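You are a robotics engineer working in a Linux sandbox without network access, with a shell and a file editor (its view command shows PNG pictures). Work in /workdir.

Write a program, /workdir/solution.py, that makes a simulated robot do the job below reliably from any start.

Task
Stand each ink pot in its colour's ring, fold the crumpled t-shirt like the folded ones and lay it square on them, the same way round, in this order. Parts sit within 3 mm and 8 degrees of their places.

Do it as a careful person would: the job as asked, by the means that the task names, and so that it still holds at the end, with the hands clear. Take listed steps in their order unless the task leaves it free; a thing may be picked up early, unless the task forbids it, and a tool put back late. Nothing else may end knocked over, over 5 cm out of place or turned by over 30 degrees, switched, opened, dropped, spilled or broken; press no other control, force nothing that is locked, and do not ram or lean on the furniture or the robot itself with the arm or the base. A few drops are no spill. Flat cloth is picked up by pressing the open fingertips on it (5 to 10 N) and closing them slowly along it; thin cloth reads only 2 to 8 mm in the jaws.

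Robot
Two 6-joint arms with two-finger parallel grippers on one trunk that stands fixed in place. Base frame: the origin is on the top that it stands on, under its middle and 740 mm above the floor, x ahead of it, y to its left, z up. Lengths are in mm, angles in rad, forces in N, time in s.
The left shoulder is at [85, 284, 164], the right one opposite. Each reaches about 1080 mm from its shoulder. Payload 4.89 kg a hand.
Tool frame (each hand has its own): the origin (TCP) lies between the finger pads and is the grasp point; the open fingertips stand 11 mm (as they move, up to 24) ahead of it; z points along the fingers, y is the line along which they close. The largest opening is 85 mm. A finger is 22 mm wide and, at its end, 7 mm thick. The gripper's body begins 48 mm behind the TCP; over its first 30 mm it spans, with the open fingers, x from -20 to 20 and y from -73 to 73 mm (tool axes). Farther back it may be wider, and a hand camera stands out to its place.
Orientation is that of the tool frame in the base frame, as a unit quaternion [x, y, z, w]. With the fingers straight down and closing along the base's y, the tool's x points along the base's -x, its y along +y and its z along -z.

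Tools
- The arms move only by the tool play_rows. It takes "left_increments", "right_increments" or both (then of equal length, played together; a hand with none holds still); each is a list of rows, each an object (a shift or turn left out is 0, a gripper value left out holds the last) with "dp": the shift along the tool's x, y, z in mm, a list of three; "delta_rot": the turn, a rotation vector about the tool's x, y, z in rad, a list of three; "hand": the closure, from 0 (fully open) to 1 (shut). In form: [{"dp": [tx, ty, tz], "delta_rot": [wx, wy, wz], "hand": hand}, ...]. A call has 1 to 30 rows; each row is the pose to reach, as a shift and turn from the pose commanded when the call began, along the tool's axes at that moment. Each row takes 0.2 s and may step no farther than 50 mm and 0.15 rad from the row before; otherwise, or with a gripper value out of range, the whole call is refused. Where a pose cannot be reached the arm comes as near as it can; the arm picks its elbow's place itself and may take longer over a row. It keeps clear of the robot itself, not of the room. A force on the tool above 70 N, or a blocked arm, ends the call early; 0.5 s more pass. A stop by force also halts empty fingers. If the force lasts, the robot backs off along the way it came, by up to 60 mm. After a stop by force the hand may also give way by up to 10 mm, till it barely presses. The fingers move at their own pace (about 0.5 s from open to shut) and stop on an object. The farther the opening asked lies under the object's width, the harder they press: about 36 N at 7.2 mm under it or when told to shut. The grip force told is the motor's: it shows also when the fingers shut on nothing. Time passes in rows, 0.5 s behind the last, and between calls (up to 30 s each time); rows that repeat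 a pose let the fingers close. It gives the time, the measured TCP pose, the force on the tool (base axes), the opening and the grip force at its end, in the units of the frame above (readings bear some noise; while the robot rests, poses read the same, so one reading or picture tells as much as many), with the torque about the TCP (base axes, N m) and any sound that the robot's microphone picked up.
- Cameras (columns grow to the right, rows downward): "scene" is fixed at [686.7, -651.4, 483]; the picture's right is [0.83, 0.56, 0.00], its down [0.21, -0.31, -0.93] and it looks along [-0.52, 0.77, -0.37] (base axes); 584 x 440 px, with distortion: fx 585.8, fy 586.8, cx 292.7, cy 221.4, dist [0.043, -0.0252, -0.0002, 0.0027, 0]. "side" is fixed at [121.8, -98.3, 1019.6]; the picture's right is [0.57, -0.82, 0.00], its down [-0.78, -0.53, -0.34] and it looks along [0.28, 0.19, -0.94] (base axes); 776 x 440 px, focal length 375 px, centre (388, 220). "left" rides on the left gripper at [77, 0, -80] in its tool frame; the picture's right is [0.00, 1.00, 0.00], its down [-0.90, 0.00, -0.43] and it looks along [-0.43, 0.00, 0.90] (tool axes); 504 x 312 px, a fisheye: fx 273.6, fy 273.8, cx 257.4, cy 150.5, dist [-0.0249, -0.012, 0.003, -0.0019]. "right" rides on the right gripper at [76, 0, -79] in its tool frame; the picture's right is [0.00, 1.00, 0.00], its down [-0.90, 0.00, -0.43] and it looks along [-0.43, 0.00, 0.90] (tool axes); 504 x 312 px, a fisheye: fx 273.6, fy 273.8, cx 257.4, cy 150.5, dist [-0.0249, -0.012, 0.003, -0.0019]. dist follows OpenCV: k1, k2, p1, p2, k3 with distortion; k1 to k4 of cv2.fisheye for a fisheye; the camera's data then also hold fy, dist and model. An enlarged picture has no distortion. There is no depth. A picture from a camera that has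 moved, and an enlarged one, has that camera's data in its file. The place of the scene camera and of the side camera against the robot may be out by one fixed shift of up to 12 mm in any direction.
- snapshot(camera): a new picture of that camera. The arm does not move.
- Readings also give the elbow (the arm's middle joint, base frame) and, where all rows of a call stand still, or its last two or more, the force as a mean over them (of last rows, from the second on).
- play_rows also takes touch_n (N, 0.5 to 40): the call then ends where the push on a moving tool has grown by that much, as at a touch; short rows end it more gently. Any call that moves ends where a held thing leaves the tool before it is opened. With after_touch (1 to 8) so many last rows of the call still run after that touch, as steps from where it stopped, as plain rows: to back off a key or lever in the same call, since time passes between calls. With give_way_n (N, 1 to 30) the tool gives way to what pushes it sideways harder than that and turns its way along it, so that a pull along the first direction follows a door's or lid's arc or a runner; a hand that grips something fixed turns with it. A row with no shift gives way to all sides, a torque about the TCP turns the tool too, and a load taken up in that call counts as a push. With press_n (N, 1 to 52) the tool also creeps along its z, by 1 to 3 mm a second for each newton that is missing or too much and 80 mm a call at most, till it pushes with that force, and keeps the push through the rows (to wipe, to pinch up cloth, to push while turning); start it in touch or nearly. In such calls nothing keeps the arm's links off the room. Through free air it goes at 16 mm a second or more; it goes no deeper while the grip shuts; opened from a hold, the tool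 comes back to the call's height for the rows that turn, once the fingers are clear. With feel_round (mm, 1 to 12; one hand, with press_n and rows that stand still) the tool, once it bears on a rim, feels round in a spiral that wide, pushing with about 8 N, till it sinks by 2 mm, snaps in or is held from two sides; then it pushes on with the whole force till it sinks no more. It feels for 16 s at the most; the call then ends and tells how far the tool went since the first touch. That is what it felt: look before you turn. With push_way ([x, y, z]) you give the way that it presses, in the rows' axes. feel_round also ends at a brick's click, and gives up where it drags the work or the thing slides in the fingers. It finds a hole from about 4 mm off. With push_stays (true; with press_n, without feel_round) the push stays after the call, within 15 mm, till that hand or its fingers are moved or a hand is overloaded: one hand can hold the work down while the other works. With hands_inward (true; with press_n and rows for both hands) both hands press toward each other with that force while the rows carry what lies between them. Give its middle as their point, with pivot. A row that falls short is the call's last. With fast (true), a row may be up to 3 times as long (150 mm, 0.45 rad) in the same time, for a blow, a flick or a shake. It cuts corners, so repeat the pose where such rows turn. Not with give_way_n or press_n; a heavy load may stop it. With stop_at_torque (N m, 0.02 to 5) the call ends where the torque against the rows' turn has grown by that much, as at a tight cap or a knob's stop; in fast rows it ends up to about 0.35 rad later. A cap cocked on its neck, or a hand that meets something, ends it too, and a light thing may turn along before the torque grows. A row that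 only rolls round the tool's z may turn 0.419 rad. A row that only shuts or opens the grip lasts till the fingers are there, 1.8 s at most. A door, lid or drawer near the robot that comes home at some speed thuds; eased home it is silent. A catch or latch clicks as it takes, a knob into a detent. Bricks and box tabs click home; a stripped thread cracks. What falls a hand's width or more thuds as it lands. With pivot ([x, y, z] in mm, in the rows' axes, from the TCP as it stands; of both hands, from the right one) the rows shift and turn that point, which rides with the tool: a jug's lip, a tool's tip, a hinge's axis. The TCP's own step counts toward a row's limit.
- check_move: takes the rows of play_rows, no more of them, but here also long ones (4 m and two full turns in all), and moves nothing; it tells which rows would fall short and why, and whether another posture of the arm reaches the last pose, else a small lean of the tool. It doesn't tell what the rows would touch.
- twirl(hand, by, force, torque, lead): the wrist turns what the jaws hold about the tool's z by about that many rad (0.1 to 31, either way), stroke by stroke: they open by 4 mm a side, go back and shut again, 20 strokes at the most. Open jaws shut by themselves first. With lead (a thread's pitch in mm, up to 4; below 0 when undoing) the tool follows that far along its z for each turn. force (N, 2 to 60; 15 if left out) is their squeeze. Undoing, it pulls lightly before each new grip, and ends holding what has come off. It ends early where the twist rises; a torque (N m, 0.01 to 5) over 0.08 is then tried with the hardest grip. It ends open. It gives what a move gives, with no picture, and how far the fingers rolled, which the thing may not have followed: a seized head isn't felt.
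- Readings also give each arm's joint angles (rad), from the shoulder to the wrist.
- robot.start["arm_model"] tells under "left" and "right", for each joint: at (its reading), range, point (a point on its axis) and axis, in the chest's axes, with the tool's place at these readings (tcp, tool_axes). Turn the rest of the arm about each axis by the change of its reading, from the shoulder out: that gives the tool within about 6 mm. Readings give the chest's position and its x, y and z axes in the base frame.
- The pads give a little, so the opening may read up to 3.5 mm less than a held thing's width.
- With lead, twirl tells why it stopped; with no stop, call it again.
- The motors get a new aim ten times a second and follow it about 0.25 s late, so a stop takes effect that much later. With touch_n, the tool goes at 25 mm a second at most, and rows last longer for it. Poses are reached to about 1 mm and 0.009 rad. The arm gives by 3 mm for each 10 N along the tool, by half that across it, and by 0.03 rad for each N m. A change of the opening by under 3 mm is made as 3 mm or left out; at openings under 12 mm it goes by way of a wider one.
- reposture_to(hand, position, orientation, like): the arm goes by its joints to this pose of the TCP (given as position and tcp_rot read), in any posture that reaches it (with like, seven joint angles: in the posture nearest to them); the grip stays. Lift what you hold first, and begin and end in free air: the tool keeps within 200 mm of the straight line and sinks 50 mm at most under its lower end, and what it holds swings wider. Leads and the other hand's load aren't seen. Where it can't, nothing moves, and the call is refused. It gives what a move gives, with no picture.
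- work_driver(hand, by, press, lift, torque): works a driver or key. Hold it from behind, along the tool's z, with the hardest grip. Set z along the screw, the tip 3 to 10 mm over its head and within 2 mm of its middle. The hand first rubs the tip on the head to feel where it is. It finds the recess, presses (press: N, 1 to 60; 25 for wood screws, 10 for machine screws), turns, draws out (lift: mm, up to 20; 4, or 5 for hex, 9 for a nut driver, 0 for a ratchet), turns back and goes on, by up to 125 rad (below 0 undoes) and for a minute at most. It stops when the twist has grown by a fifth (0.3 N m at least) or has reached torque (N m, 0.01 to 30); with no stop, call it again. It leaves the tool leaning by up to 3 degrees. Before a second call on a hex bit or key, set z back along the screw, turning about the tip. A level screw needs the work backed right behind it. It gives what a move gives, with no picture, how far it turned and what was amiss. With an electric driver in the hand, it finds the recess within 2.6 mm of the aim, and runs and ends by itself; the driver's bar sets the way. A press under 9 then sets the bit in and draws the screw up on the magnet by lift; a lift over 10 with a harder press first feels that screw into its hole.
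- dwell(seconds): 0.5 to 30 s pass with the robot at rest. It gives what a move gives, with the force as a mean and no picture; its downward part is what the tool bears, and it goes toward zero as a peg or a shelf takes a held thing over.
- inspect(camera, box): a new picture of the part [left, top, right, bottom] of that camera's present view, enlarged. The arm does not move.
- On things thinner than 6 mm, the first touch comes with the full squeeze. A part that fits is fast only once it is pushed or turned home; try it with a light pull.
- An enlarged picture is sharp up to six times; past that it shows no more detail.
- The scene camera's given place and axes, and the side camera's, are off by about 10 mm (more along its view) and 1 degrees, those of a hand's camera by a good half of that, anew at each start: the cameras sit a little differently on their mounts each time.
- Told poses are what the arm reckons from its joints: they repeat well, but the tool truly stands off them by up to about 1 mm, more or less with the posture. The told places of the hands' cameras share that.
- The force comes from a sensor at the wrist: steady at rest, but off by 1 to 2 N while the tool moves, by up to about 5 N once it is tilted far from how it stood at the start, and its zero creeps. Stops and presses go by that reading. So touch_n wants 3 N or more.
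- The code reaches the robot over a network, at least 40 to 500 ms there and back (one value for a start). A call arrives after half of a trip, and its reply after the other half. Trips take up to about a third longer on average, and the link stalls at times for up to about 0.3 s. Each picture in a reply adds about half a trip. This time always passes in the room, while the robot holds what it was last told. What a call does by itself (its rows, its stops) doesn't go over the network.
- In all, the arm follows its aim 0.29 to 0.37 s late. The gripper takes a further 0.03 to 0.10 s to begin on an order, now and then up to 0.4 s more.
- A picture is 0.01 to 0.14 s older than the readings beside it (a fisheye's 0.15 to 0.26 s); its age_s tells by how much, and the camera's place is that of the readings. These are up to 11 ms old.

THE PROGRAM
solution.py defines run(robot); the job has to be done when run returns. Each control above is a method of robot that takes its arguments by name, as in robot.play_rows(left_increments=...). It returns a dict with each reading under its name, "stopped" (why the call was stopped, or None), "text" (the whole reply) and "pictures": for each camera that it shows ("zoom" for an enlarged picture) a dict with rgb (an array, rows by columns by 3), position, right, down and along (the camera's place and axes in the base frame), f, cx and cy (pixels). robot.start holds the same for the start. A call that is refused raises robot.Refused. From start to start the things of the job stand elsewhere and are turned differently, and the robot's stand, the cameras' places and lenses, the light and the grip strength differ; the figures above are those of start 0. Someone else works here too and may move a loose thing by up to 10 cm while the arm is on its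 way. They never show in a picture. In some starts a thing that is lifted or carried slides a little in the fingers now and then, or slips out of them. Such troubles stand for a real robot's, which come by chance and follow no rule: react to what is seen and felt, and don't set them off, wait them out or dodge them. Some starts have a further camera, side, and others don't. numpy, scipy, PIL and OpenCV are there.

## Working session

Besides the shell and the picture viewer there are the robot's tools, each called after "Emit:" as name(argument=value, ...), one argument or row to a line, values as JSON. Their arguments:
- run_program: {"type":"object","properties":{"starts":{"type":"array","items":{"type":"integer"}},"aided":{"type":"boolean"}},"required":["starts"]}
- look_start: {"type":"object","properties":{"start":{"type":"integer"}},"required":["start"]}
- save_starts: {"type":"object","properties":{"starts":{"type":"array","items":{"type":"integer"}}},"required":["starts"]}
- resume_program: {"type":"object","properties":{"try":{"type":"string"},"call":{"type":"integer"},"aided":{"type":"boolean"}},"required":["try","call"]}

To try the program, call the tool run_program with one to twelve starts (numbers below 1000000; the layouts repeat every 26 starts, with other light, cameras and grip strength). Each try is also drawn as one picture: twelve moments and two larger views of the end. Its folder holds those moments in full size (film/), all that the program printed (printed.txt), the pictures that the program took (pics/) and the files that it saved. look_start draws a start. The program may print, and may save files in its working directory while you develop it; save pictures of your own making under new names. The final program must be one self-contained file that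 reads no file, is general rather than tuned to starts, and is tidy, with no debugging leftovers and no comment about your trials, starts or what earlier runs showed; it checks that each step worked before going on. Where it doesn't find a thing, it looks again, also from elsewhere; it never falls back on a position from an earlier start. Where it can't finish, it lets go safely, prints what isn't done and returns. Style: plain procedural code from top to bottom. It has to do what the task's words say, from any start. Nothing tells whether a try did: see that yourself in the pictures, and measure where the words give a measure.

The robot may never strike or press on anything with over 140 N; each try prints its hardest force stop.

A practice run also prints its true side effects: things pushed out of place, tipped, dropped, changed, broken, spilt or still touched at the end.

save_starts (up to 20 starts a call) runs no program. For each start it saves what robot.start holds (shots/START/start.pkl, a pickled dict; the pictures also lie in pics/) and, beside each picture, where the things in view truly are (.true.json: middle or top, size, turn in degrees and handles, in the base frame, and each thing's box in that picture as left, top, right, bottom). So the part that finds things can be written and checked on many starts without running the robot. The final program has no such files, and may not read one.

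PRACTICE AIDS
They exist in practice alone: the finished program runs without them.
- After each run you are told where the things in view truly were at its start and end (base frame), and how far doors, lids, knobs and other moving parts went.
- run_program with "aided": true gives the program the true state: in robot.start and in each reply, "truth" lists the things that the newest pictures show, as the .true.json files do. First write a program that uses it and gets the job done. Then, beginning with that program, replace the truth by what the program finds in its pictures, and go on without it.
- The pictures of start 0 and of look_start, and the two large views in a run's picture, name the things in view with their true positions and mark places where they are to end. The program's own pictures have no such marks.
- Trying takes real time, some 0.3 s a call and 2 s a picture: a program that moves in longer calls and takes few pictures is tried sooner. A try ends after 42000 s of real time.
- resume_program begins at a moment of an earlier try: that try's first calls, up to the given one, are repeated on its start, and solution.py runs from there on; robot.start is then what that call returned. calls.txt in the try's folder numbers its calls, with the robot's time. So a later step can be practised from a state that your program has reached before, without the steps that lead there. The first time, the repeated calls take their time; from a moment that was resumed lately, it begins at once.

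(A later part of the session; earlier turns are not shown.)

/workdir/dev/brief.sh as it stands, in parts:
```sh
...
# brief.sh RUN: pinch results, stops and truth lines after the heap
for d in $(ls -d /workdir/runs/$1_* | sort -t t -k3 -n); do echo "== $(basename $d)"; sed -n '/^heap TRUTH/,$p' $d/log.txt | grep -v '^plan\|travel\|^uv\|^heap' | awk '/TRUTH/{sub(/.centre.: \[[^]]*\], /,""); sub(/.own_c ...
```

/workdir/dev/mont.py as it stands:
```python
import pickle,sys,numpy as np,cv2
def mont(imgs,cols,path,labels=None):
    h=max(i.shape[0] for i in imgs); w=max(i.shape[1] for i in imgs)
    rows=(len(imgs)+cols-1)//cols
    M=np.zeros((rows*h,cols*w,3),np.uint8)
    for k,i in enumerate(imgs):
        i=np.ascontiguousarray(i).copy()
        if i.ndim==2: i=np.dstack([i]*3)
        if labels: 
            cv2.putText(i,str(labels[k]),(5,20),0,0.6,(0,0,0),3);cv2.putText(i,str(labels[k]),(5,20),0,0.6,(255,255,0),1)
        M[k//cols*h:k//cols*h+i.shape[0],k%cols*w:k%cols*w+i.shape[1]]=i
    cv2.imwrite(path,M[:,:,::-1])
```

```bash
cd /workdir && python3 - <<'E'
import sys,cv2,glob; sys.path.insert(0,'dev')
from mont import mont
ims=[];lab=[]
for s in (376,378,380,366,379):
    fs=sorted(glob.glob(f'runs/051_start{s}/my/*_swung_o.jpg'))[:1]+sorted(glob.glob(f'runs/051_start{s}/my/*_flat_o.jpg'))[:3]
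    fs+=[fs[-1]]*(4-len(fs))
    for f in fs:
        ims.append(cv2.resize(cv2.imread(f.replace('_o.jpg','.png')),(440,440))[:,:,::-1]); lab.append(f[14:])
mont(ims,4,'view/a.png',lab)
E
for s in 366 375 379 386 365; do echo == $s; grep -E '^BEST|^plan|askew|flat\?|^strip|^holds|^end' runs/051_start$s/log.txt | cut -c1-190; done
```

```text
== 366
plan 0.0 {'left': [[679, 442, 24, 0, 0], [602, 335, 32, 0, 0]], 'right': [[428, -729, 260, 0, 0], [428, -729, 260, 0, 0]]}
   askew {'left': 0.0} room 45.1
BEST [3037.1, [295.0, 35.0, -70.0]] of 161
BEST [730.0, [295.0, 50.0, -60.0]] of 807
plan 164.6 {'left': [[821, 624, 24, 0, 0], [524, 59, 38, 15, -26]], 'right': [[596, 322, 26, 4, 9], [183, -149, 37, -8, -16]]}
   askew {'left': 0.0, 'right': 0.0} room 24.0
plan 449.0 {'left': [[367, 225, 26, -9, -4], [363, 261, 39, -14, 11]], 'right': [[139, 119, 27, -18, -8], [110, 163, 37, -26, 21]]}
   askew {'left': 0.0, 'right': 0.0} room 17.1
   flat? hem -426.1 edges [[-153.2, -156.2, -157.2, -156.9, -157.8, -157.5, -158.5], [135.9, 143.0, 154.8, 160.5, 161.5, 161.2, 161.5]] printed 0.0
holds [[-383.8, 137.4], [-110.0, 186.9]] slack 0.0
plan 132.9 {'left': [[347, 245, 27, -9, 18], [279, 218, 40, -29, -5]], 'right': [[507, 28, 24, 0, 0], [365, -41, 42, 0, 0]]}
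   askew {'left': 0.0, 'right': 0.0} room 20.6
holds [[-110.0, 188.2]] slack 0.0
plan 3.2 {'right': [[202, -114, 26, 4, -9], [349, -48, 42, 0, 0]], 'left': [[511, 584, 260, 0, 0], [511, 584, 260, 0, 0]]}
   askew {'right': -0.0} room 42.0
holds [[-385.2, 169.5]] slack 11.2
plan 61.8 {'right': [[114, 136, 27, -12, 28], [245, 206, 44, -12, 28]], 'left': [[511, 584, 260, 0, 0], [511, 584, 260, 0, 0]]}
   askew {'right': 0.0} room 27.0
strip here [591.6, 156.4]
BEST [673.0, [520.0, -55.0, -40.0]] of 1579
strip there [520.0, -55.0, -40.0] [460.4, 56.7]
plan 51.1 {'left': [[299, 204, 26, -27, -13], [278, 217, 25, -26, -31]], 'right': [[422, -69, 26, 0, 0], [503, 18, 26, 0, 0]]}
   askew {'left': 0.0, 'right': 0.0} room 36.0
plan 483.4 {'left': [[275, 250, 23, -26, -31], [532, 28, 53, -7, -32]], 'right': [[166, 152, 25, 10, 28], [470, -93, 54, 3, 9]]}
   askew {'left': 0.0, 'right': 20.0} room 21.0
plan 55.9 {'left': [[405, 141, 29, -12, -15], [846, 381, 98, 0, 0]], 'right': [[309, 18, 29, 6, 8], [749, 263, 100, 23, 6]]}
   askew {'left': 0.0, 'right': 0.0} room 29.0
end [-116.3, -115.3] [118.0, 103.3] [109.5, 90.0]
== 375
plan 0.0 {'left': [[721, 463, 24, 0, 0], [616, 323, 32, 0, 0]], 'right': [[428, -729, 260, 0, 0], [428, -729, 260, 0, 0]]}
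   askew {'left': 0.0} room 43.5
BEST [3029.0, [295.0, 35.0, -70.0]] of 155
BEST [749.6, [340.0, 5.0, -50.0]] of 795
plan 187.9 {'left': [[752, 690, 24, 0, 0], [564, 53, 38, 19, -23]], 'right': [[611, 304, 26, 3, 9], [266, -213, 35, -11, -9]]}
   askew {'left': 0.0, 'right': 0.0} room 22.2
plan 431.0 {'left': [[372, 204, 26, -8, -6], [363, 261, 39, -14, 11]], 'right': [[170, 35, 26, -8, -6], [110, 163, 37, -26, 21]]}
   askew {'left': 0.0, 'right': 0.0} room 17.0
   flat? hem -415.5 edges [[-152.8, -152.7, -155.7, -159.7, -161.9, -162.1, -161.8], [144.5, 154.0, 155.7, 158.8, 163.3, 166.0, 167.2]] printed 0.0
holds [[-400.4, 150.2], [-110.0, 188.2]] slack 0.0
plan 138.4 {'left': [[361, 266, 27, -7, 18], [268, 232, 41, -33, 6]], 'right': [[496, 16, 24, 0, 0], [346, -41, 42, 0, 0]]}
   askew {'left': 0.0, 'right': 0.0} room 20.9
holds [[-110.0, 190.6]] slack 0.0
plan 3.2 {'right': [[177, -100, 26, 3, -9], [333, -46, 42, 0, 0]], 'left': [[511, 584, 260, 0, 0], [511, 584, 260, 0, 0]]}
   askew {'right': 0.0} room 35.4
holds [[-387.2, 166.6]] slack 0.0
plan 87.4 {'right': [[114, 159, 27, -9, 29], [248, 203, 44, -9, 29]], 'left': [[511, 584, 260, 0, 0], [511, 584, 260, 0, 0]]}
   askew {'right': 0.0} room 24.5
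strip here [868.0, 185.1]
BEST [507.2, [565.0, -10.0, -30.0]] of 1684
strip there [565.0, -10.0, -30.0] [209.7, 42.8]
plan 93.7 {'left': [[306, 210, 26, -28, -11], [284, 224, 25, -20, -35]], 'right': [[400, -75, 26, 0, 0], [536, 59, 26, 0, 0]]}
   askew {'left': 0.0, 'right': 0.0} room 32.7
plan 184.3 {'left': [[262, 272, 23, -20, -35], [600, 68, 54, -15, -26]], 'right': [[175, 136, 24, 5, 9], [527, -66, 52, 0, 0]]}
   askew {'left': 0.0, 'right': 0.0} room 20.9
plan 48.0 {'left': [[419, 157, 29, -10, -17], [840, 363, 98, 0, 0]], 'right': [[340, 22, 29, 5, 9], [734, 254, 100, 14, 14]]}
   askew {'left': 0.0, 'right': 0.0} room 29.4
end [-108.7, -114.1] [116.0, 95.0] [109.1, 90.6]
== 379
plan 0.0 {'left': [[798, 347, 24, 0, 0], [695, 241, 32, 0, 0]], 'right': [[428, -729, 260, 0, 0], [428, -729, 260, 0, 0]]}
   askew {'left': 0.0} room 51.8
BEST [1887.7, [295.0, 20.0, -70.0]] of 170
BEST [323.3, [310.0, 20.0, -60.0]] of 859
plan 75.5 {'left': [[842, 573, 24, 0, 0], [551, 21, 35, -13, -7]], 'right': [[693, 221, 26, 2, 10], [205, -179, 33, -25, -14]]}
   askew {'left': 0.0, 'right': 0.0} room 31.0
plan 136.8 {'left': [[379, 213, 26, -9, -5], [363, 246, 39, -14, 11]], 'right': [[164, 92, 27, -17, -10], [107, 146, 36, -18, 24]]}
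   askew {'left': 0.0, 'right': 0.0} room 26.8
   flat? hem -427.2 edges [[-156.2, -159.1, -159.7, -161.2, -162.7, -163.1, -163.7], [152.2, 156.9, 161.6, 163.6, 163.8, 164.3, 164.2]] printed 0.0
holds [[-401.4, 153.6], [-110.0, 202.8]] slack 0.0
plan 59.2 {'left': [[365, 250, 27, -7, 18], [264, 217, 40, -30, -2]], 'right': [[510, 1, 25, 0, 0], [332, -65, 42, 0, 0]]}
   askew {'left': 0.0, 'right': 0.0} room 25.4
holds [[-110.0, 187.8]] slack 0.0
plan 18.8 {'right': [[170, -112, 27, 6, -18], [322, -63, 44, 3, -9]], 'left': [[511, 584, 260, 0, 0], [511, 584, 260, 0, 0]]}
   askew {'right': 0.0} room 28.7
holds [[-378.1, 164.1]] slack 16.3
plan 66.9 {'right': [[112, 132, 27, -9, 29], [243, 194, 44, -20, 14]], 'left': [[511, 584, 260, 0, 0], [511, 584, 260, 0, 0]]}
   askew {'right': 0.0} room 25.9
strip here [362.0, 76.4]
BEST [444.7, [520.0, -55.0, -40.0]] of 1634
strip there [520.0, -55.0, -40.0] [257.5, 38.4]
plan 36.4 {'left': [[295, 184, 26, -18, -6], [284, 224, 25, -26, -31]], 'right': [[386, -102, 26, 0, 0], [503, 18, 26, 0, 0]]}
   askew {'left': 0.0, 'right': 0.0} room 39.9
plan 287.0 {'left': [[252, 279, 23, -26, -31], [567, 5, 54, -12, -15]], 'right': [[147, 144, 25, 7, 18], [464, -116, 54, 3, 9]]}
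   askew {'left': 0.0, 'right': 20.0} room 18.9
plan 38.3 {'left': [[397, 138, 29, -6, -8], [854, 358, 98, 0, 0]], 'right': [[307, 15, 29, 6, 8], [749, 248, 100, 13, 14]]}
   askew {'left': 0.0, 'right': 0.0} room 30.4
plan 38.3 {'left': [[398, 137, 29, -6, -8], [854, 358, 98, 0, 0]], 'right': [[307, 14, 29, 6, 8], [749, 248, 100, 13, 14]]}
   askew {'left': 0.0, 'right': 0.0} room 30.4
end [-116.0, -96.7] [117.0, 93.3] [108.9, 90.8]
== 386
BEST [1929.0, [250.0, 170.0, 30.0]] of 9
BEST [360.9, [310.0, 125.0, 0.0]] of 324
plan 54.6 {'left': [[282, 288, 27, -18, -6], [430, 328, 36, 0, 0]], 'right': [[336, 71, 24, 0, 0], [430, -78, 36, 0, 0]]}
   askew {'left': 0.0, 'right': 0.0} room 30.6
plan 253.7 {'left': [[193, 262, 25, 16, 37], [21, 180, 39, -20, 26]], 'right': [[181, 8, 26, 1, 10], [157, -47, 39, -18, 1]]}
   askew {'left': -20.0, 'right': 0.0} room 24.2
   flat? hem -435.0 edges [[-162.2, -159.5, -160.7, -161.3, -161.2, -161.1, -160.9], [156.6, 157.5, 160.2, 161.7, 163.7, 163.9, 165.3]] printed 0.0
holds [[-110.0, 191.8]] slack 0.0
plan 27.0 {'left': [[264, 382, 27, -26, -15], [338, 231, 44, -9, -5]], 'right': [[428, -729, 260, 0, 0], [428, -729, 260, 0, 0]]}
   askew {'left': 0.0} room 36.7
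holds [[-406.4, 156.2]] slack 9.1
plan 457.1 {'left': [[27, 188, 25, -39, 10], [79, 79, 44, -29, 7]], 'right': [[428, -729, 260, 0, 0], [428, -729, 260, 0, 0]]}
   askew {'left': -45.0} room 27.2
holds [[-415.9, 161.3], [-110.0, 189.7]] slack 0.0
plan 152.7 {'right': [[144, -58, 24, 0, 0], [88, 64, 44, -26, -15]], 'left': [[423, 72, 24, 0, 0], [344, 215, 44, -9, -5]]}
   askew {'right': 0.0, 'left': 0.0} room 20.7
strip here [528.8, 318.5]
BEST [498.7, [400.0, 365.0, 70.0]] of 818
strip there [400.0, 365.0, 70.0] [74.5, 273.7]
plan 14.6 {'right': [[145, 49, 26, -5, 9], [323, 10, 26, -9, 3]], 'left': [[372, 256, 26, 0, 0], [365, 314, 25, 0, 0]]}
   askew {'right': 0.0, 'left': 0.0} room 28.1
plan 60.9 {'left': [[200, -12, 24, 9, -3], [354, 384, 51, -5, -14]], 'right': [[324, -57, 25, -18, 7], [468, 326, 54, -12, 20]]}
   askew {'left': 0.0, 'right': -0.0} room 27.8
plan 289.7 {'left': [[256, 214, 29, -9, 4], [388, 687, 97, -15, 0]], 'right': [[396, 153, 29, -28, 12], [391, 527, 98, -15, 39]]}
   askew {'left': 0.0, 'right': 0.0} room 22.9
end [-104.2, -96.0] [122.0, 102.3] [108.6, 90.6]
== 365
BEST [946.2, [460.0, 185.0, -50.0]] of 229
BEST [281.6, [460.0, 215.0, 40.0]] of 1124
plan 62.2 {'left': [[628, 342, 24, 0, 0], [425, 450, 38, -8, -6]], 'right': [[607, 116, 24, 0, 0], [682, 137, 36, 0, 0]]}
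   askew {'left': 0.0, 'right': 0.0} room 30.6
plan 122.0 {'left': [[274, 246, 27, -26, 15], [443, 416, 39, -8, 16]], 'right': [[428, 53, 24, 0, 0], [237, 244, 39, -17, 5]]}
   askew {'left': 20.0, 'right': -0.0} room 29.2
   flat? hem -432.5 edges [[-153.7, -153.0, -152.9, -155.9, -156.9, -158.0, -158.2], [157.9, 157.7, 155.7, 154.4, 152.4, 151.4, 148.0]] printed 0.0
holds [[-405.7, 156.1], [-110.0, 189.5]] slack 0.0
plan 12.1 {'left': [[437, 426, 24, 0, 0], [354, 344, 44, -23, 5]], 'right': [[656, 224, 24, 0, 0], [533, 118, 42, 0, 0]]}
   askew {'left': 0.0, 'right': 0.0} room 32.4
holds [[-414.7, 159.2], [-110.0, 188.5]] slack 0.0
plan 151.6 {'left': [[234, 247, 25, -35, 21], [331, 330, 44, -26, 16]], 'right': [[389, 1, 24, 0, 0], [514, 102, 42, 0, 0]]}
   askew {'left': 20.0, 'right': 0.0} room 24.4
strip here [317.6, 39.4]
BEST [243.8, [520.0, 5.0, -70.0]] of 1535
strip there [520.0, 5.0, -70.0] [132.0, 39.4]
plan 3.0 {'left': [[401, 338, 26, -8, -6], [443, 360, 26, -9, -3]], 'right': [[517, 46, 26, 0, 0], [457, 46, 25, 0, 0]]}
   askew {'left': 0.0, 'right': 0.0} room 57.9
plan 107.0 {'left': [[441, 427, 23, -38, -14], [581, 37, 54, -12, -20]], 'right': [[326, 377, 24, -9, -4], [463, -15, 54, 12, 20]]}
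   askew {'left': 0.0, 'right': 0.0} room 25.9
plan 39.3 {'left': [[518, 226, 27, 0, 0], [841, 371, 98, 0, 0]], 'right': [[376, 172, 29, 18, 7], [736, 261, 100, 13, 14]]}
   askew {'left': -0.0, 'right': 0.0} room 32.2
end [-120.1, -100.7] [115.4, 87.6] [109.4, 91.4]
```

View /workdir/view/a.png

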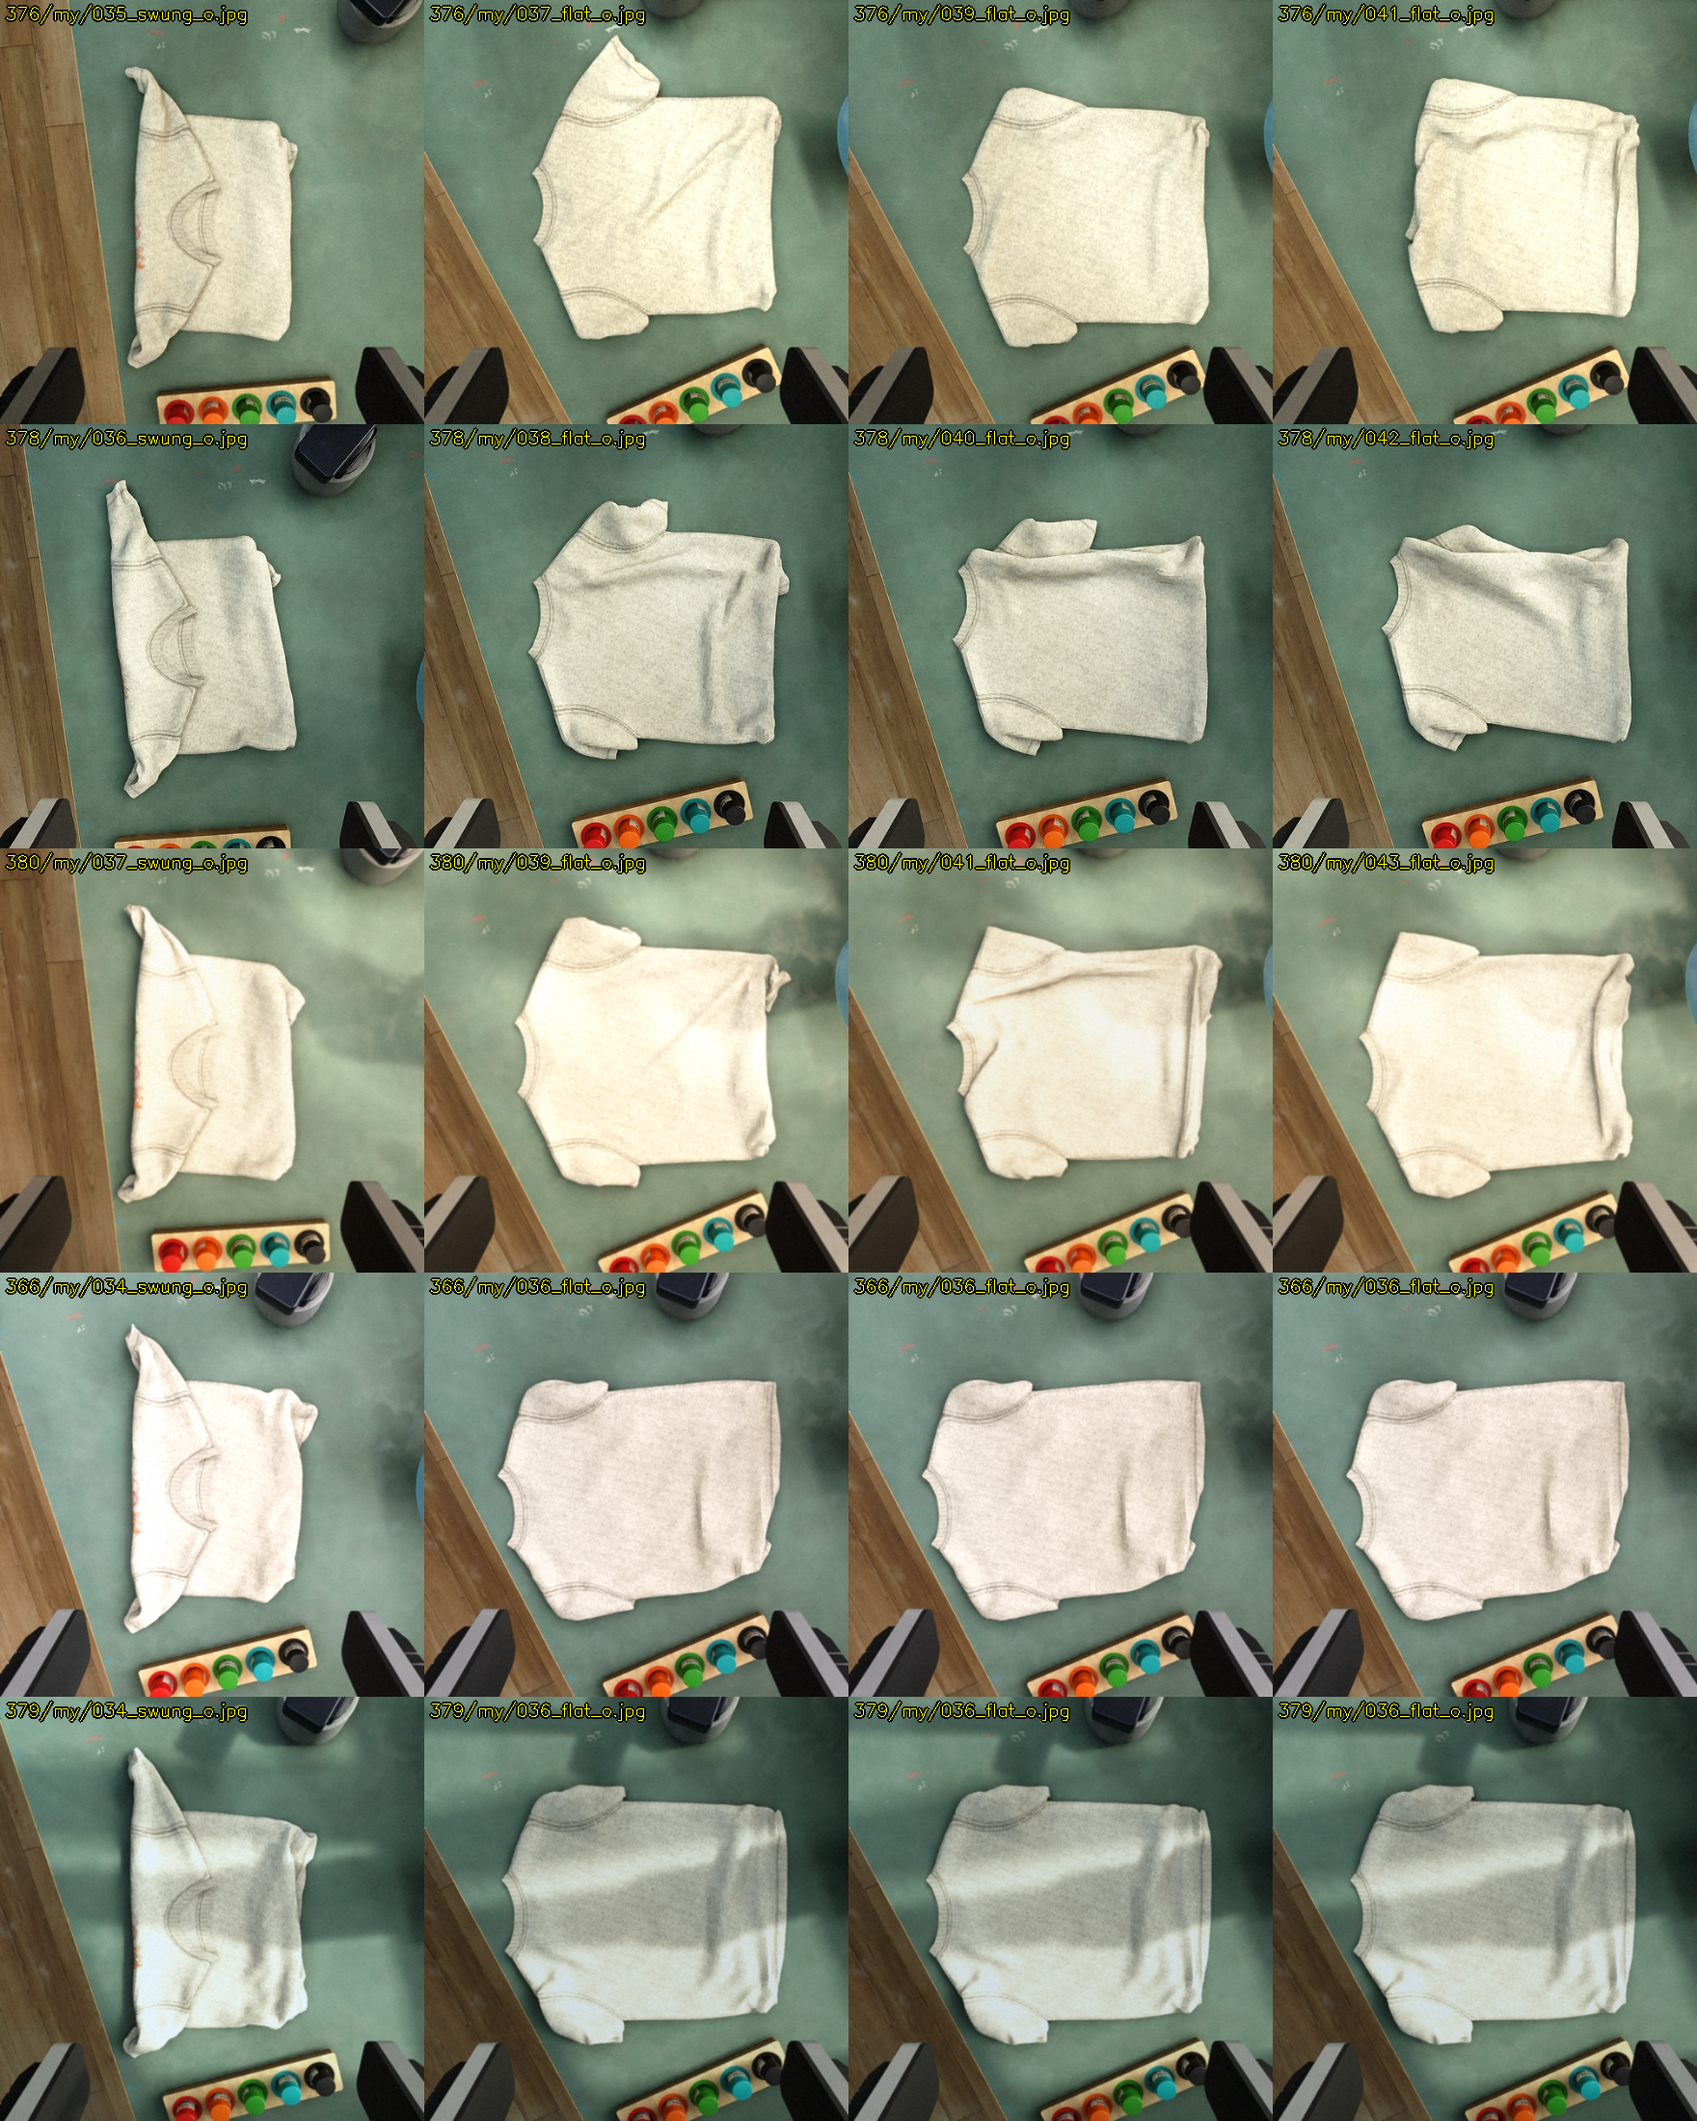

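```bash
cd /workdir && for r in 051_start376 051_start378 051_start380 051_start366 051_start375 051_start379 051_start365 051_start386 050_start338 050_start340 050_start349 050_start359 050_start360; do echo == $r; grep -B2 -A9 -m1 "'fast': True" runs/$r/log.txt | grep -E "^  #|TRUTH" | cut -c1-200 | sed 's/F=\[[^]]*\]//g; s/real=[0-9]*//'; done
python3 - <<'E'
import sys,cv2,glob; sys.path.insert(0,'dev')
from mont import mont
ims=[];lab=[]
for s in ('051_start376','051_start378','051_start380','051_start366','051_start379','051_start365','051_start386','050_start338'):
    f=sorted(glob.glob(f'runs/{s}/my/*_hang.png'))[0]
    ims.append(cv2.imread(f)[:,:,::-1]); lab.append(f[5:])
    f=sorted(glob.glob(f'runs/{s}/my/*_swung.png'))[0]
    ims.append(cv2.resize(cv2.imread(f),(440,440))[:,:,::-1]); lab.append(f[5:])
mont(ims,4,'view/a.png',lab)
E
```

```text
== 051_start376
  #94 t=226.1  rows=29  l:[730, 387, 477] e=3   w=5.0 r:[500, 87, 479] e=3   w=2.9  
  #95 t=230.6  rows=19  l:[455, 244, 369] e=1   w=5.0 r:[144, -19, 370] e=2   w=2.9  
  #97 t=233.0  rows=8 {'fast': True} l:[596, 64, 38] e=1  [-0.1, -0.07, 0.09] w=5.0 r:[296, -199, 35] e=1  [-0.08, -0.12, 0.02] w=2.9  
  #98 t=234.2  rows=1  l:[596, 64, 38] e=0   w=45.4 r:[296, -199, 35] e=0   w=45.4  
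  #99 t=235.1  rows=1  l:[597, 64, 74] e=1   w=45.4 r:[296, -199, 70] e=0   w=45.4  
  #100 t=239.2  rows=13  l:[512, 585, 258] e=3   w=45.4 r:[409, 50, 450] e=2   w=85.3  
 TRUTH {'centre': [396, 9, 10], 'top_z': 38.0, 'own_corners': [[215, 32, 2], [436, 191, 1], [606, 73, 1], [292, -203, 1]], 'lies_open': 0.5, 'neck': [380, 20, 6]}
== 051_start378
  #110 t=244.3  rows=29  l:[686, 414, 480] e=2   w=4.4 r:[486, 88, 479] e=1   w=3.7  
  #111 t=248.9  rows=20  l:[402, 274, 368] e=1   w=4.4 r:[93, 10, 369] e=3   w=3.7  
  #113 t=251.4  rows=8 {'fast': True} l:[540, 102, 38] e=1  [0.08, 0.21, -0.03] w=4.4 r:[235, -167, 35] e=2  [0.1, -0.15, 0.02] w=3.7  
  #114 t=252.6  rows=1  l:[540, 102, 38] e=0   w=45.1 r:[235, -167, 35] e=0   w=45.1  
  #115 t=253.6  rows=1  l:[540, 102, 73] e=0   w=45.1 r:[235, -168, 70] e=1   w=45.1  
  #116 t=257.7  rows=13  l:[513, 583, 262] e=3   w=45.1 r:[347, 81, 449] e=1   w=85.1  
 TRUTH {'centre': [339, 21, 8], 'top_z': 33.0, 'own_corners': [[167, 47, 2], [349, 223, 2], [551, 104, 7], [216, -188, 14]], 'lies_open': 0.6, 'neck': [327, 25, 6]}
== 051_start380
  #105 t=248.6  rows=29  l:[729, 452, 480] e=1   w=4.8 r:[515, 138, 480] e=1   w=2.9  
  #106 t=253.5  rows=21  l:[455, 236, 371] e=1   w=4.8 r:[146, -18, 370] e=1   w=2.9  
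  #108 t=255.9  rows=8 {'fast': True} l:[599, 62, 37] e=1  [-0.04, 0.0, 0.03] w=4.8 r:[296, -198, 35] e=1  [-0.06, -0.07, 0.03] w=2.9  
  #109 t=257.1  rows=1  l:[599, 62, 37] e=0   w=44.9 r:[297, -198, 35] e=0   w=44.9  
  #110 t=258.0  rows=1  l:[599, 62, 72] e=1   w=44.9 r:[296, -198, 69] e=1   w=44.9  
  #111 t=261.7  rows=15  l:[512, 584, 262] e=2   w=44.9 r:[409, 52, 449] e=1   w=84.7  
 TRUTH {'centre': [397, 13, 9], 'top_z': 38.0, 'own_corners': [[218, 48, 2], [422, 206, 1], [610, 57, 10], [297, -199, 1]], 'lies_open': 0.6, 'neck': [382, 26, 6]}
== 051_start366
  #93 t=257.0  rows=29  l:[654, 308, 480] e=3   w=4.7 r:[362, 58, 479] e=1   w=3.6  
  #94 t=261.7  rows=18  l:[420, 252, 371] e=1   w=4.7 r:[75, 49, 370] e=1   w=3.6  
  #96 t=265.3  rows=8 {'fast': True} l:[522, 58, 38] e=3  [0.08, 0.03, 0.07] w=4.7 r:[184, -146, 36] e=3  [-0.27, 0.23, -0.01] w=3.6  
  #97 t=266.7  rows=1  l:[522, 58, 38] e=0   w=44.7 r:[184, -146, 36] e=0   w=45.5  
  #98 t=268.0  rows=1  l:[523, 58, 73] e=1   w=44.7 r:[183, -146, 71] e=0   w=45.5  
  #99 t=271.8  rows=13  l:[510, 584, 258] e=2   w=44.7 r:[339, 75, 448] e=1   w=85.3  
 TRUTH {'centre': [315, 31, 8], 'top_z': 37.0, 'own_corners': [[119, 105, 2], [355, 213, 2], [538, 52, 8], [164, -160, 1]], 'lies_open': 0.6, 'neck': [303, 44, 6]}
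== 051_start375
  #102 t=268.6  rows=29  l:[653, 368, 479] e=1   w=4.4 r:[437, 54, 479] e=1   w=3.1  
  #103 t=273.5  rows=19  l:[429, 225, 371] e=1   w=4.4 r:[120, -29, 368] e=1   w=3.1  
  #105 t=276.6  rows=8 {'fast': True} l:[564, 53, 38] e=1  [-0.14, 0.27, -0.12] w=4.4 r:[265, -214, 35] e=1  [-0.1, -0.07, 0.05] w=3.1  
  #106 t=278.0  rows=1  l:[564, 53, 38] e=0   w=45.6 r:[266, -214, 34] e=0   w=44.9  
  #107 t=279.1  rows=1  l:[564, 53, 73] e=0   w=45.6 r:[265, -214, 70] e=1   w=44.9  
  #108 t=283.2  rows=14  l:[512, 585, 259] e=1   w=45.6 r:[378, 36, 449] e=1   w=84.7  
 TRUTH {'centre': [358, -6, 9], 'top_z': 35.0, 'own_corners': [[159, 28, 2], [372, 195, 2], [576, 52, 6], [255, -220, 1]], 'lies_open': 0.6, 'neck': [344, 6, 6]}
== 051_start379
  #96 t=284.6  rows=29  l:[699, 317, 478] e=2   w=4.8 r:[453, 29, 479] e=1   w=2.7  
  #97 t=289.8  rows=20  l:[433, 225, 368] e=1   w=4.8 r:[89, 22, 368] e=1   w=2.7  
  #99 t=293.4  rows=8 {'fast': True} l:[552, 20, 35] e=1  [-0.15, 0.11, 0.09] w=4.8 r:[205, -179, 33] e=1  [0.06, -0.02, -0.06] w=2.7  
  #100 t=295.5  rows=1  l:[552, 20, 35] e=0   w=44.7 r:[205, -178, 32] e=0   w=45.6  
  #101 t=296.8  rows=1  l:[552, 20, 70] e=0   w=44.7 r:[205, -179, 67] e=0   w=45.6  
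  #102 t=301.6  rows=14  l:[512, 583, 260] e=1   w=44.7 r:[352, 46, 448] e=2   w=85.3  
 TRUTH {'centre': [341, 7, 8], 'top_z': 40.0, 'own_corners': [[146, 84, 2], [376, 201, 8], [554, 18, 6], [174, -181, 1]], 'lies_open': 0.6, 'neck': [330, 20, 6]}
== 051_start365
  #80 t=195.9  rows=5  l:[629, 341, 27] e=1   w=4.7 r:[607, 117, 26] e=1   w=5.1  
  #81 t=202.8  rows=26  l:[262, 303, 368] e=2   w=4.3 r:[502, -13, 370] e=2   w=5.1  
  #83 t=205.3  rows=8 {'fast': True} l:[423, 451, 38] e=1  [-0.05, 0.03, -0.02] w=4.3 r:[681, 137, 36] e=2  [0.02, -0.04, -0.07] w=5.1  
  #84 t=206.6  rows=1  l:[424, 450, 38] e=0   w=44.5 r:[682, 137, 35] e=1   w=44.9  
  #85 t=207.6  rows=1  l:[424, 451, 73] e=1   w=44.5 r:[682, 137, 70] e=0   w=45.2  
  #86 t=213.1  rows=23  l:[499, 248, 450] e=2   w=85.0 r:[426, -728, 260] e=2   w=45.2  
 TRUTH {'centre': [480, 249, 8], 'top_z': 39.0, 'own_corners': [[423, 49, 2], [265, 242, 13], [414, 452, 4], [688, 114, 1]], 'lies_open': 0.6, 'neck': [464, 226, 6]}
== 051_start386
  #89 t=222.9  rows=5  l:[282, 287, 29] e=1   w=4.3 r:[338, 72, 29] e=3   w=4.3  
  #90 t=228.6  rows=23  l:[211, 328, 371] e=1   w=4.3 r:[197, -72, 368] e=4   w=4.0  
  #92 t=231.4  rows=8 {'fast': True} l:[430, 328, 35] e=1  [0.03, -0.1, 0.08] w=4.3 r:[429, -78, 36] e=1  [-0.04, -0.04, -0.03] w=4.0  
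  #93 t=233.3  rows=1  l:[430, 328, 35] e=0   w=44.9 r:[429, -79, 36] e=1   w=45.5  
  #94 t=234.3  rows=1  l:[430, 328, 70] e=1   w=44.9 r:[429, -79, 71] e=0   w=45.5  
  #95 t=241.0  rows=29  l:[311, 75, 448] e=1   w=84.8 r:[430, -729, 258] e=3   w=45.5  
 TRUTH {'centre': [350, 133, 8], 'top_z': 35.0, 'own_corners': [[170, 2, 7], [199, 274, 4], [429, 331, 7], [443, -89, 1]], 'lies_open': 0.6, 'neck': [321, 123, 6]}
== 050_start338
  #139 t=377.0  rows=5  l:[306, 319, 28] e=1   w=4.8 r:[377, 107, 27] e=1   w=4.8  
  #140 t=383.2  rows=25  l:[248, 292, 372] e=1   w=4.8 r:[312, -108, 371] e=1   w=4.8  
  #142 t=386.7  rows=8 {'fast': True} l:[467, 329, 35] e=2  [-0.05, 0.01, 0.07] w=4.4 r:[537, -67, 36] e=2  [-0.06, 0.05, -0.07] w=4.8  
  #143 t=388.5  rows=1  l:[467, 329, 35] e=0   w=44.4 r:[537, -67, 35] e=1   w=44.9  
  #144 t=389.9  rows=1  l:[467, 329, 70] e=0   w=44.9 r:[537, -67, 70] e=0   w=44.9  
  #145 t=394.6  rows=17  l:[392, 62, 449] e=2   w=85.1 r:[427, -729, 260] e=0   w=44.9  
 TRUTH {'centre': [416, 123, 9], 'top_z': 38.0, 'own_corners': [[269, -26, 2], [244, 216, 12], [465, 331, 9], [544, -76, 4]], 'lies_open': 0.6, 'neck': [389, 108, 6]}
== 050_start340
  #131 t=317.3  rows=29  l:[619, 237, 479] e=3   w=4.4 r:[312, -5, 480] e=1   w=3.1  
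  #132 t=321.4  rows=16  l:[421, 251, 372] e=1   w=4.4 r:[76, 49, 370] e=2   w=2.9  
  #134 t=324.9  rows=8 {'fast': True} l:[522, 59, 37] e=3  [0.1, -0.22, 0.22] w=3.9 r:[182, -149, 37] e=0  [-0.13, 0.08, 0.02] w=2.9  
  #135 t=326.2  rows=1  l:[522, 60, 37] e=1   w=45.2 r:[182, -150, 37] e=1   w=45.2  
  #136 t=327.5  rows=1  l:[522, 60, 72] e=1   w=45.2 r:[182, -150, 72] e=0   w=45.2  
  #137 t=331.1  rows=13  l:[512, 584, 262] e=2   w=45.2 r:[336, 76, 449] e=2   w=85.3  
 TRUTH {'centre': [316, 41, 8], 'top_z': 36.0, 'own_corners': [[132, 120, 2], [369, 237, 2], [533, 55, 4], [175, -154, 1]], 'lies_open': 0.6, 'neck': [300, 51, 6]}
== 050_start349
  #92 t=235.8  rows=29  l:[637, 380, 479] e=2   w=4.4 r:[395, 87, 480] e=2   w=4.4  
  #93 t=240.5  rows=19  l:[424, 257, 367] e=1   w=4.4 r:[76, 49, 369] e=1   w=4.4  
  #95 t=243.4  rows=8 {'fast': True} l:[528, 60, 39] e=1  [-0.15, 0.03, 0.03] w=4.4 r:[184, -146, 37] e=4  [-0.12, 0.07, 0.04] w=4.4  
  #96 t=244.8  rows=1  l:[528, 60, 39] e=0   w=44.4 r:[184, -146, 36] e=1   w=45.5  
  #97 t=245.8  rows=1  l:[528, 60, 74] e=0   w=44.4 r:[184, -146, 71] e=0   w=45.5  
  #98 t=249.3  rows=13  l:[510, 584, 260] e=1   w=44.4 r:[337, 74, 448] e=1   w=85.1  
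 TRUTH {'centre': [311, 19, 8], 'top_z': 33.0, 'own_corners': [[99, 103, 2], [339, 234, 2], [538, 69, 5], [177, -176, 1]], 'lies_open': 0.6, 'neck': [301, 26, 6]}
== 050_start359
  #96 t=226.2  rows=29  l:[646, 288, 478] e=2   w=4.8 r:[384, 8, 481] e=1   w=3.2  
  #97 t=230.9  rows=18  l:[434, 210, 369] e=0   w=4.8 r:[89, 6, 369] e=1   w=3.2  
  #99 t=233.6  rows=8 {'fast': True} l:[547, 13, 37] e=1  [-0.14, -0.14, 0.11] w=4.8 r:[206, -193, 33] e=1  [0.01, 0.22, -0.08] w=3.2  
  #100 t=234.8  rows=1  l:[547, 13, 37] e=0   w=44.9 r:[205, -193, 33] e=0   w=45.6  
  #101 t=235.8  rows=1  l:[547, 13, 72] e=0   w=44.9 r:[205, -193, 68] e=0   w=45.6  
  #102 t=239.3  rows=14  l:[513, 585, 259] e=2   w=44.9 r:[354, 29, 448] e=2   w=85.2  
 TRUTH {'centre': [334, -4, 8], 'top_z': 37.0, 'own_corners': [[140, 81, 2], [375, 211, 2], [555, 13, 4], [171, -194, 1]], 'lies_open': 0.6, 'neck': [322, 9, 6]}
== 050_start360
  #121 t=293.2  rows=5  l:[283, 290, 28] e=0   w=5.2 r:[341, 72, 27] e=1   w=4.8  
  #122 t=298.7  rows=23  l:[211, 328, 370] e=1   w=4.8 r:[200, -72, 370] e=1   w=4.8  
  #124 t=301.7  rows=8 {'fast': True} l:[429, 326, 36] e=3  [0.07, 0.07, 0.07] w=4.8 r:[430, -78, 36] e=1  [0.03, -0.14, -0.01] w=4.8  
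  #125 t=303.0  rows=1  l:[429, 326, 36] e=1   w=44.8 r:[431, -78, 36] e=1   w=44.8  
  #126 t=304.1  rows=1  l:[430, 326, 71] e=1   w=44.8 r:[431, -78, 71] e=0   w=44.8  
  #127 t=310.8  rows=29  l:[311, 74, 448] e=2   w=84.8 r:[424, -729, 258] e=4   w=44.8  
 TRUTH {'centre': [345, 131, 8], 'top_z': 36.0, 'own_corners': [[163, 8, 3], [191, 275, 8], [427, 328, 8], [443, -83, 1]], 'lies_open': 0.6, 'neck': [312, 122, 6]}
```

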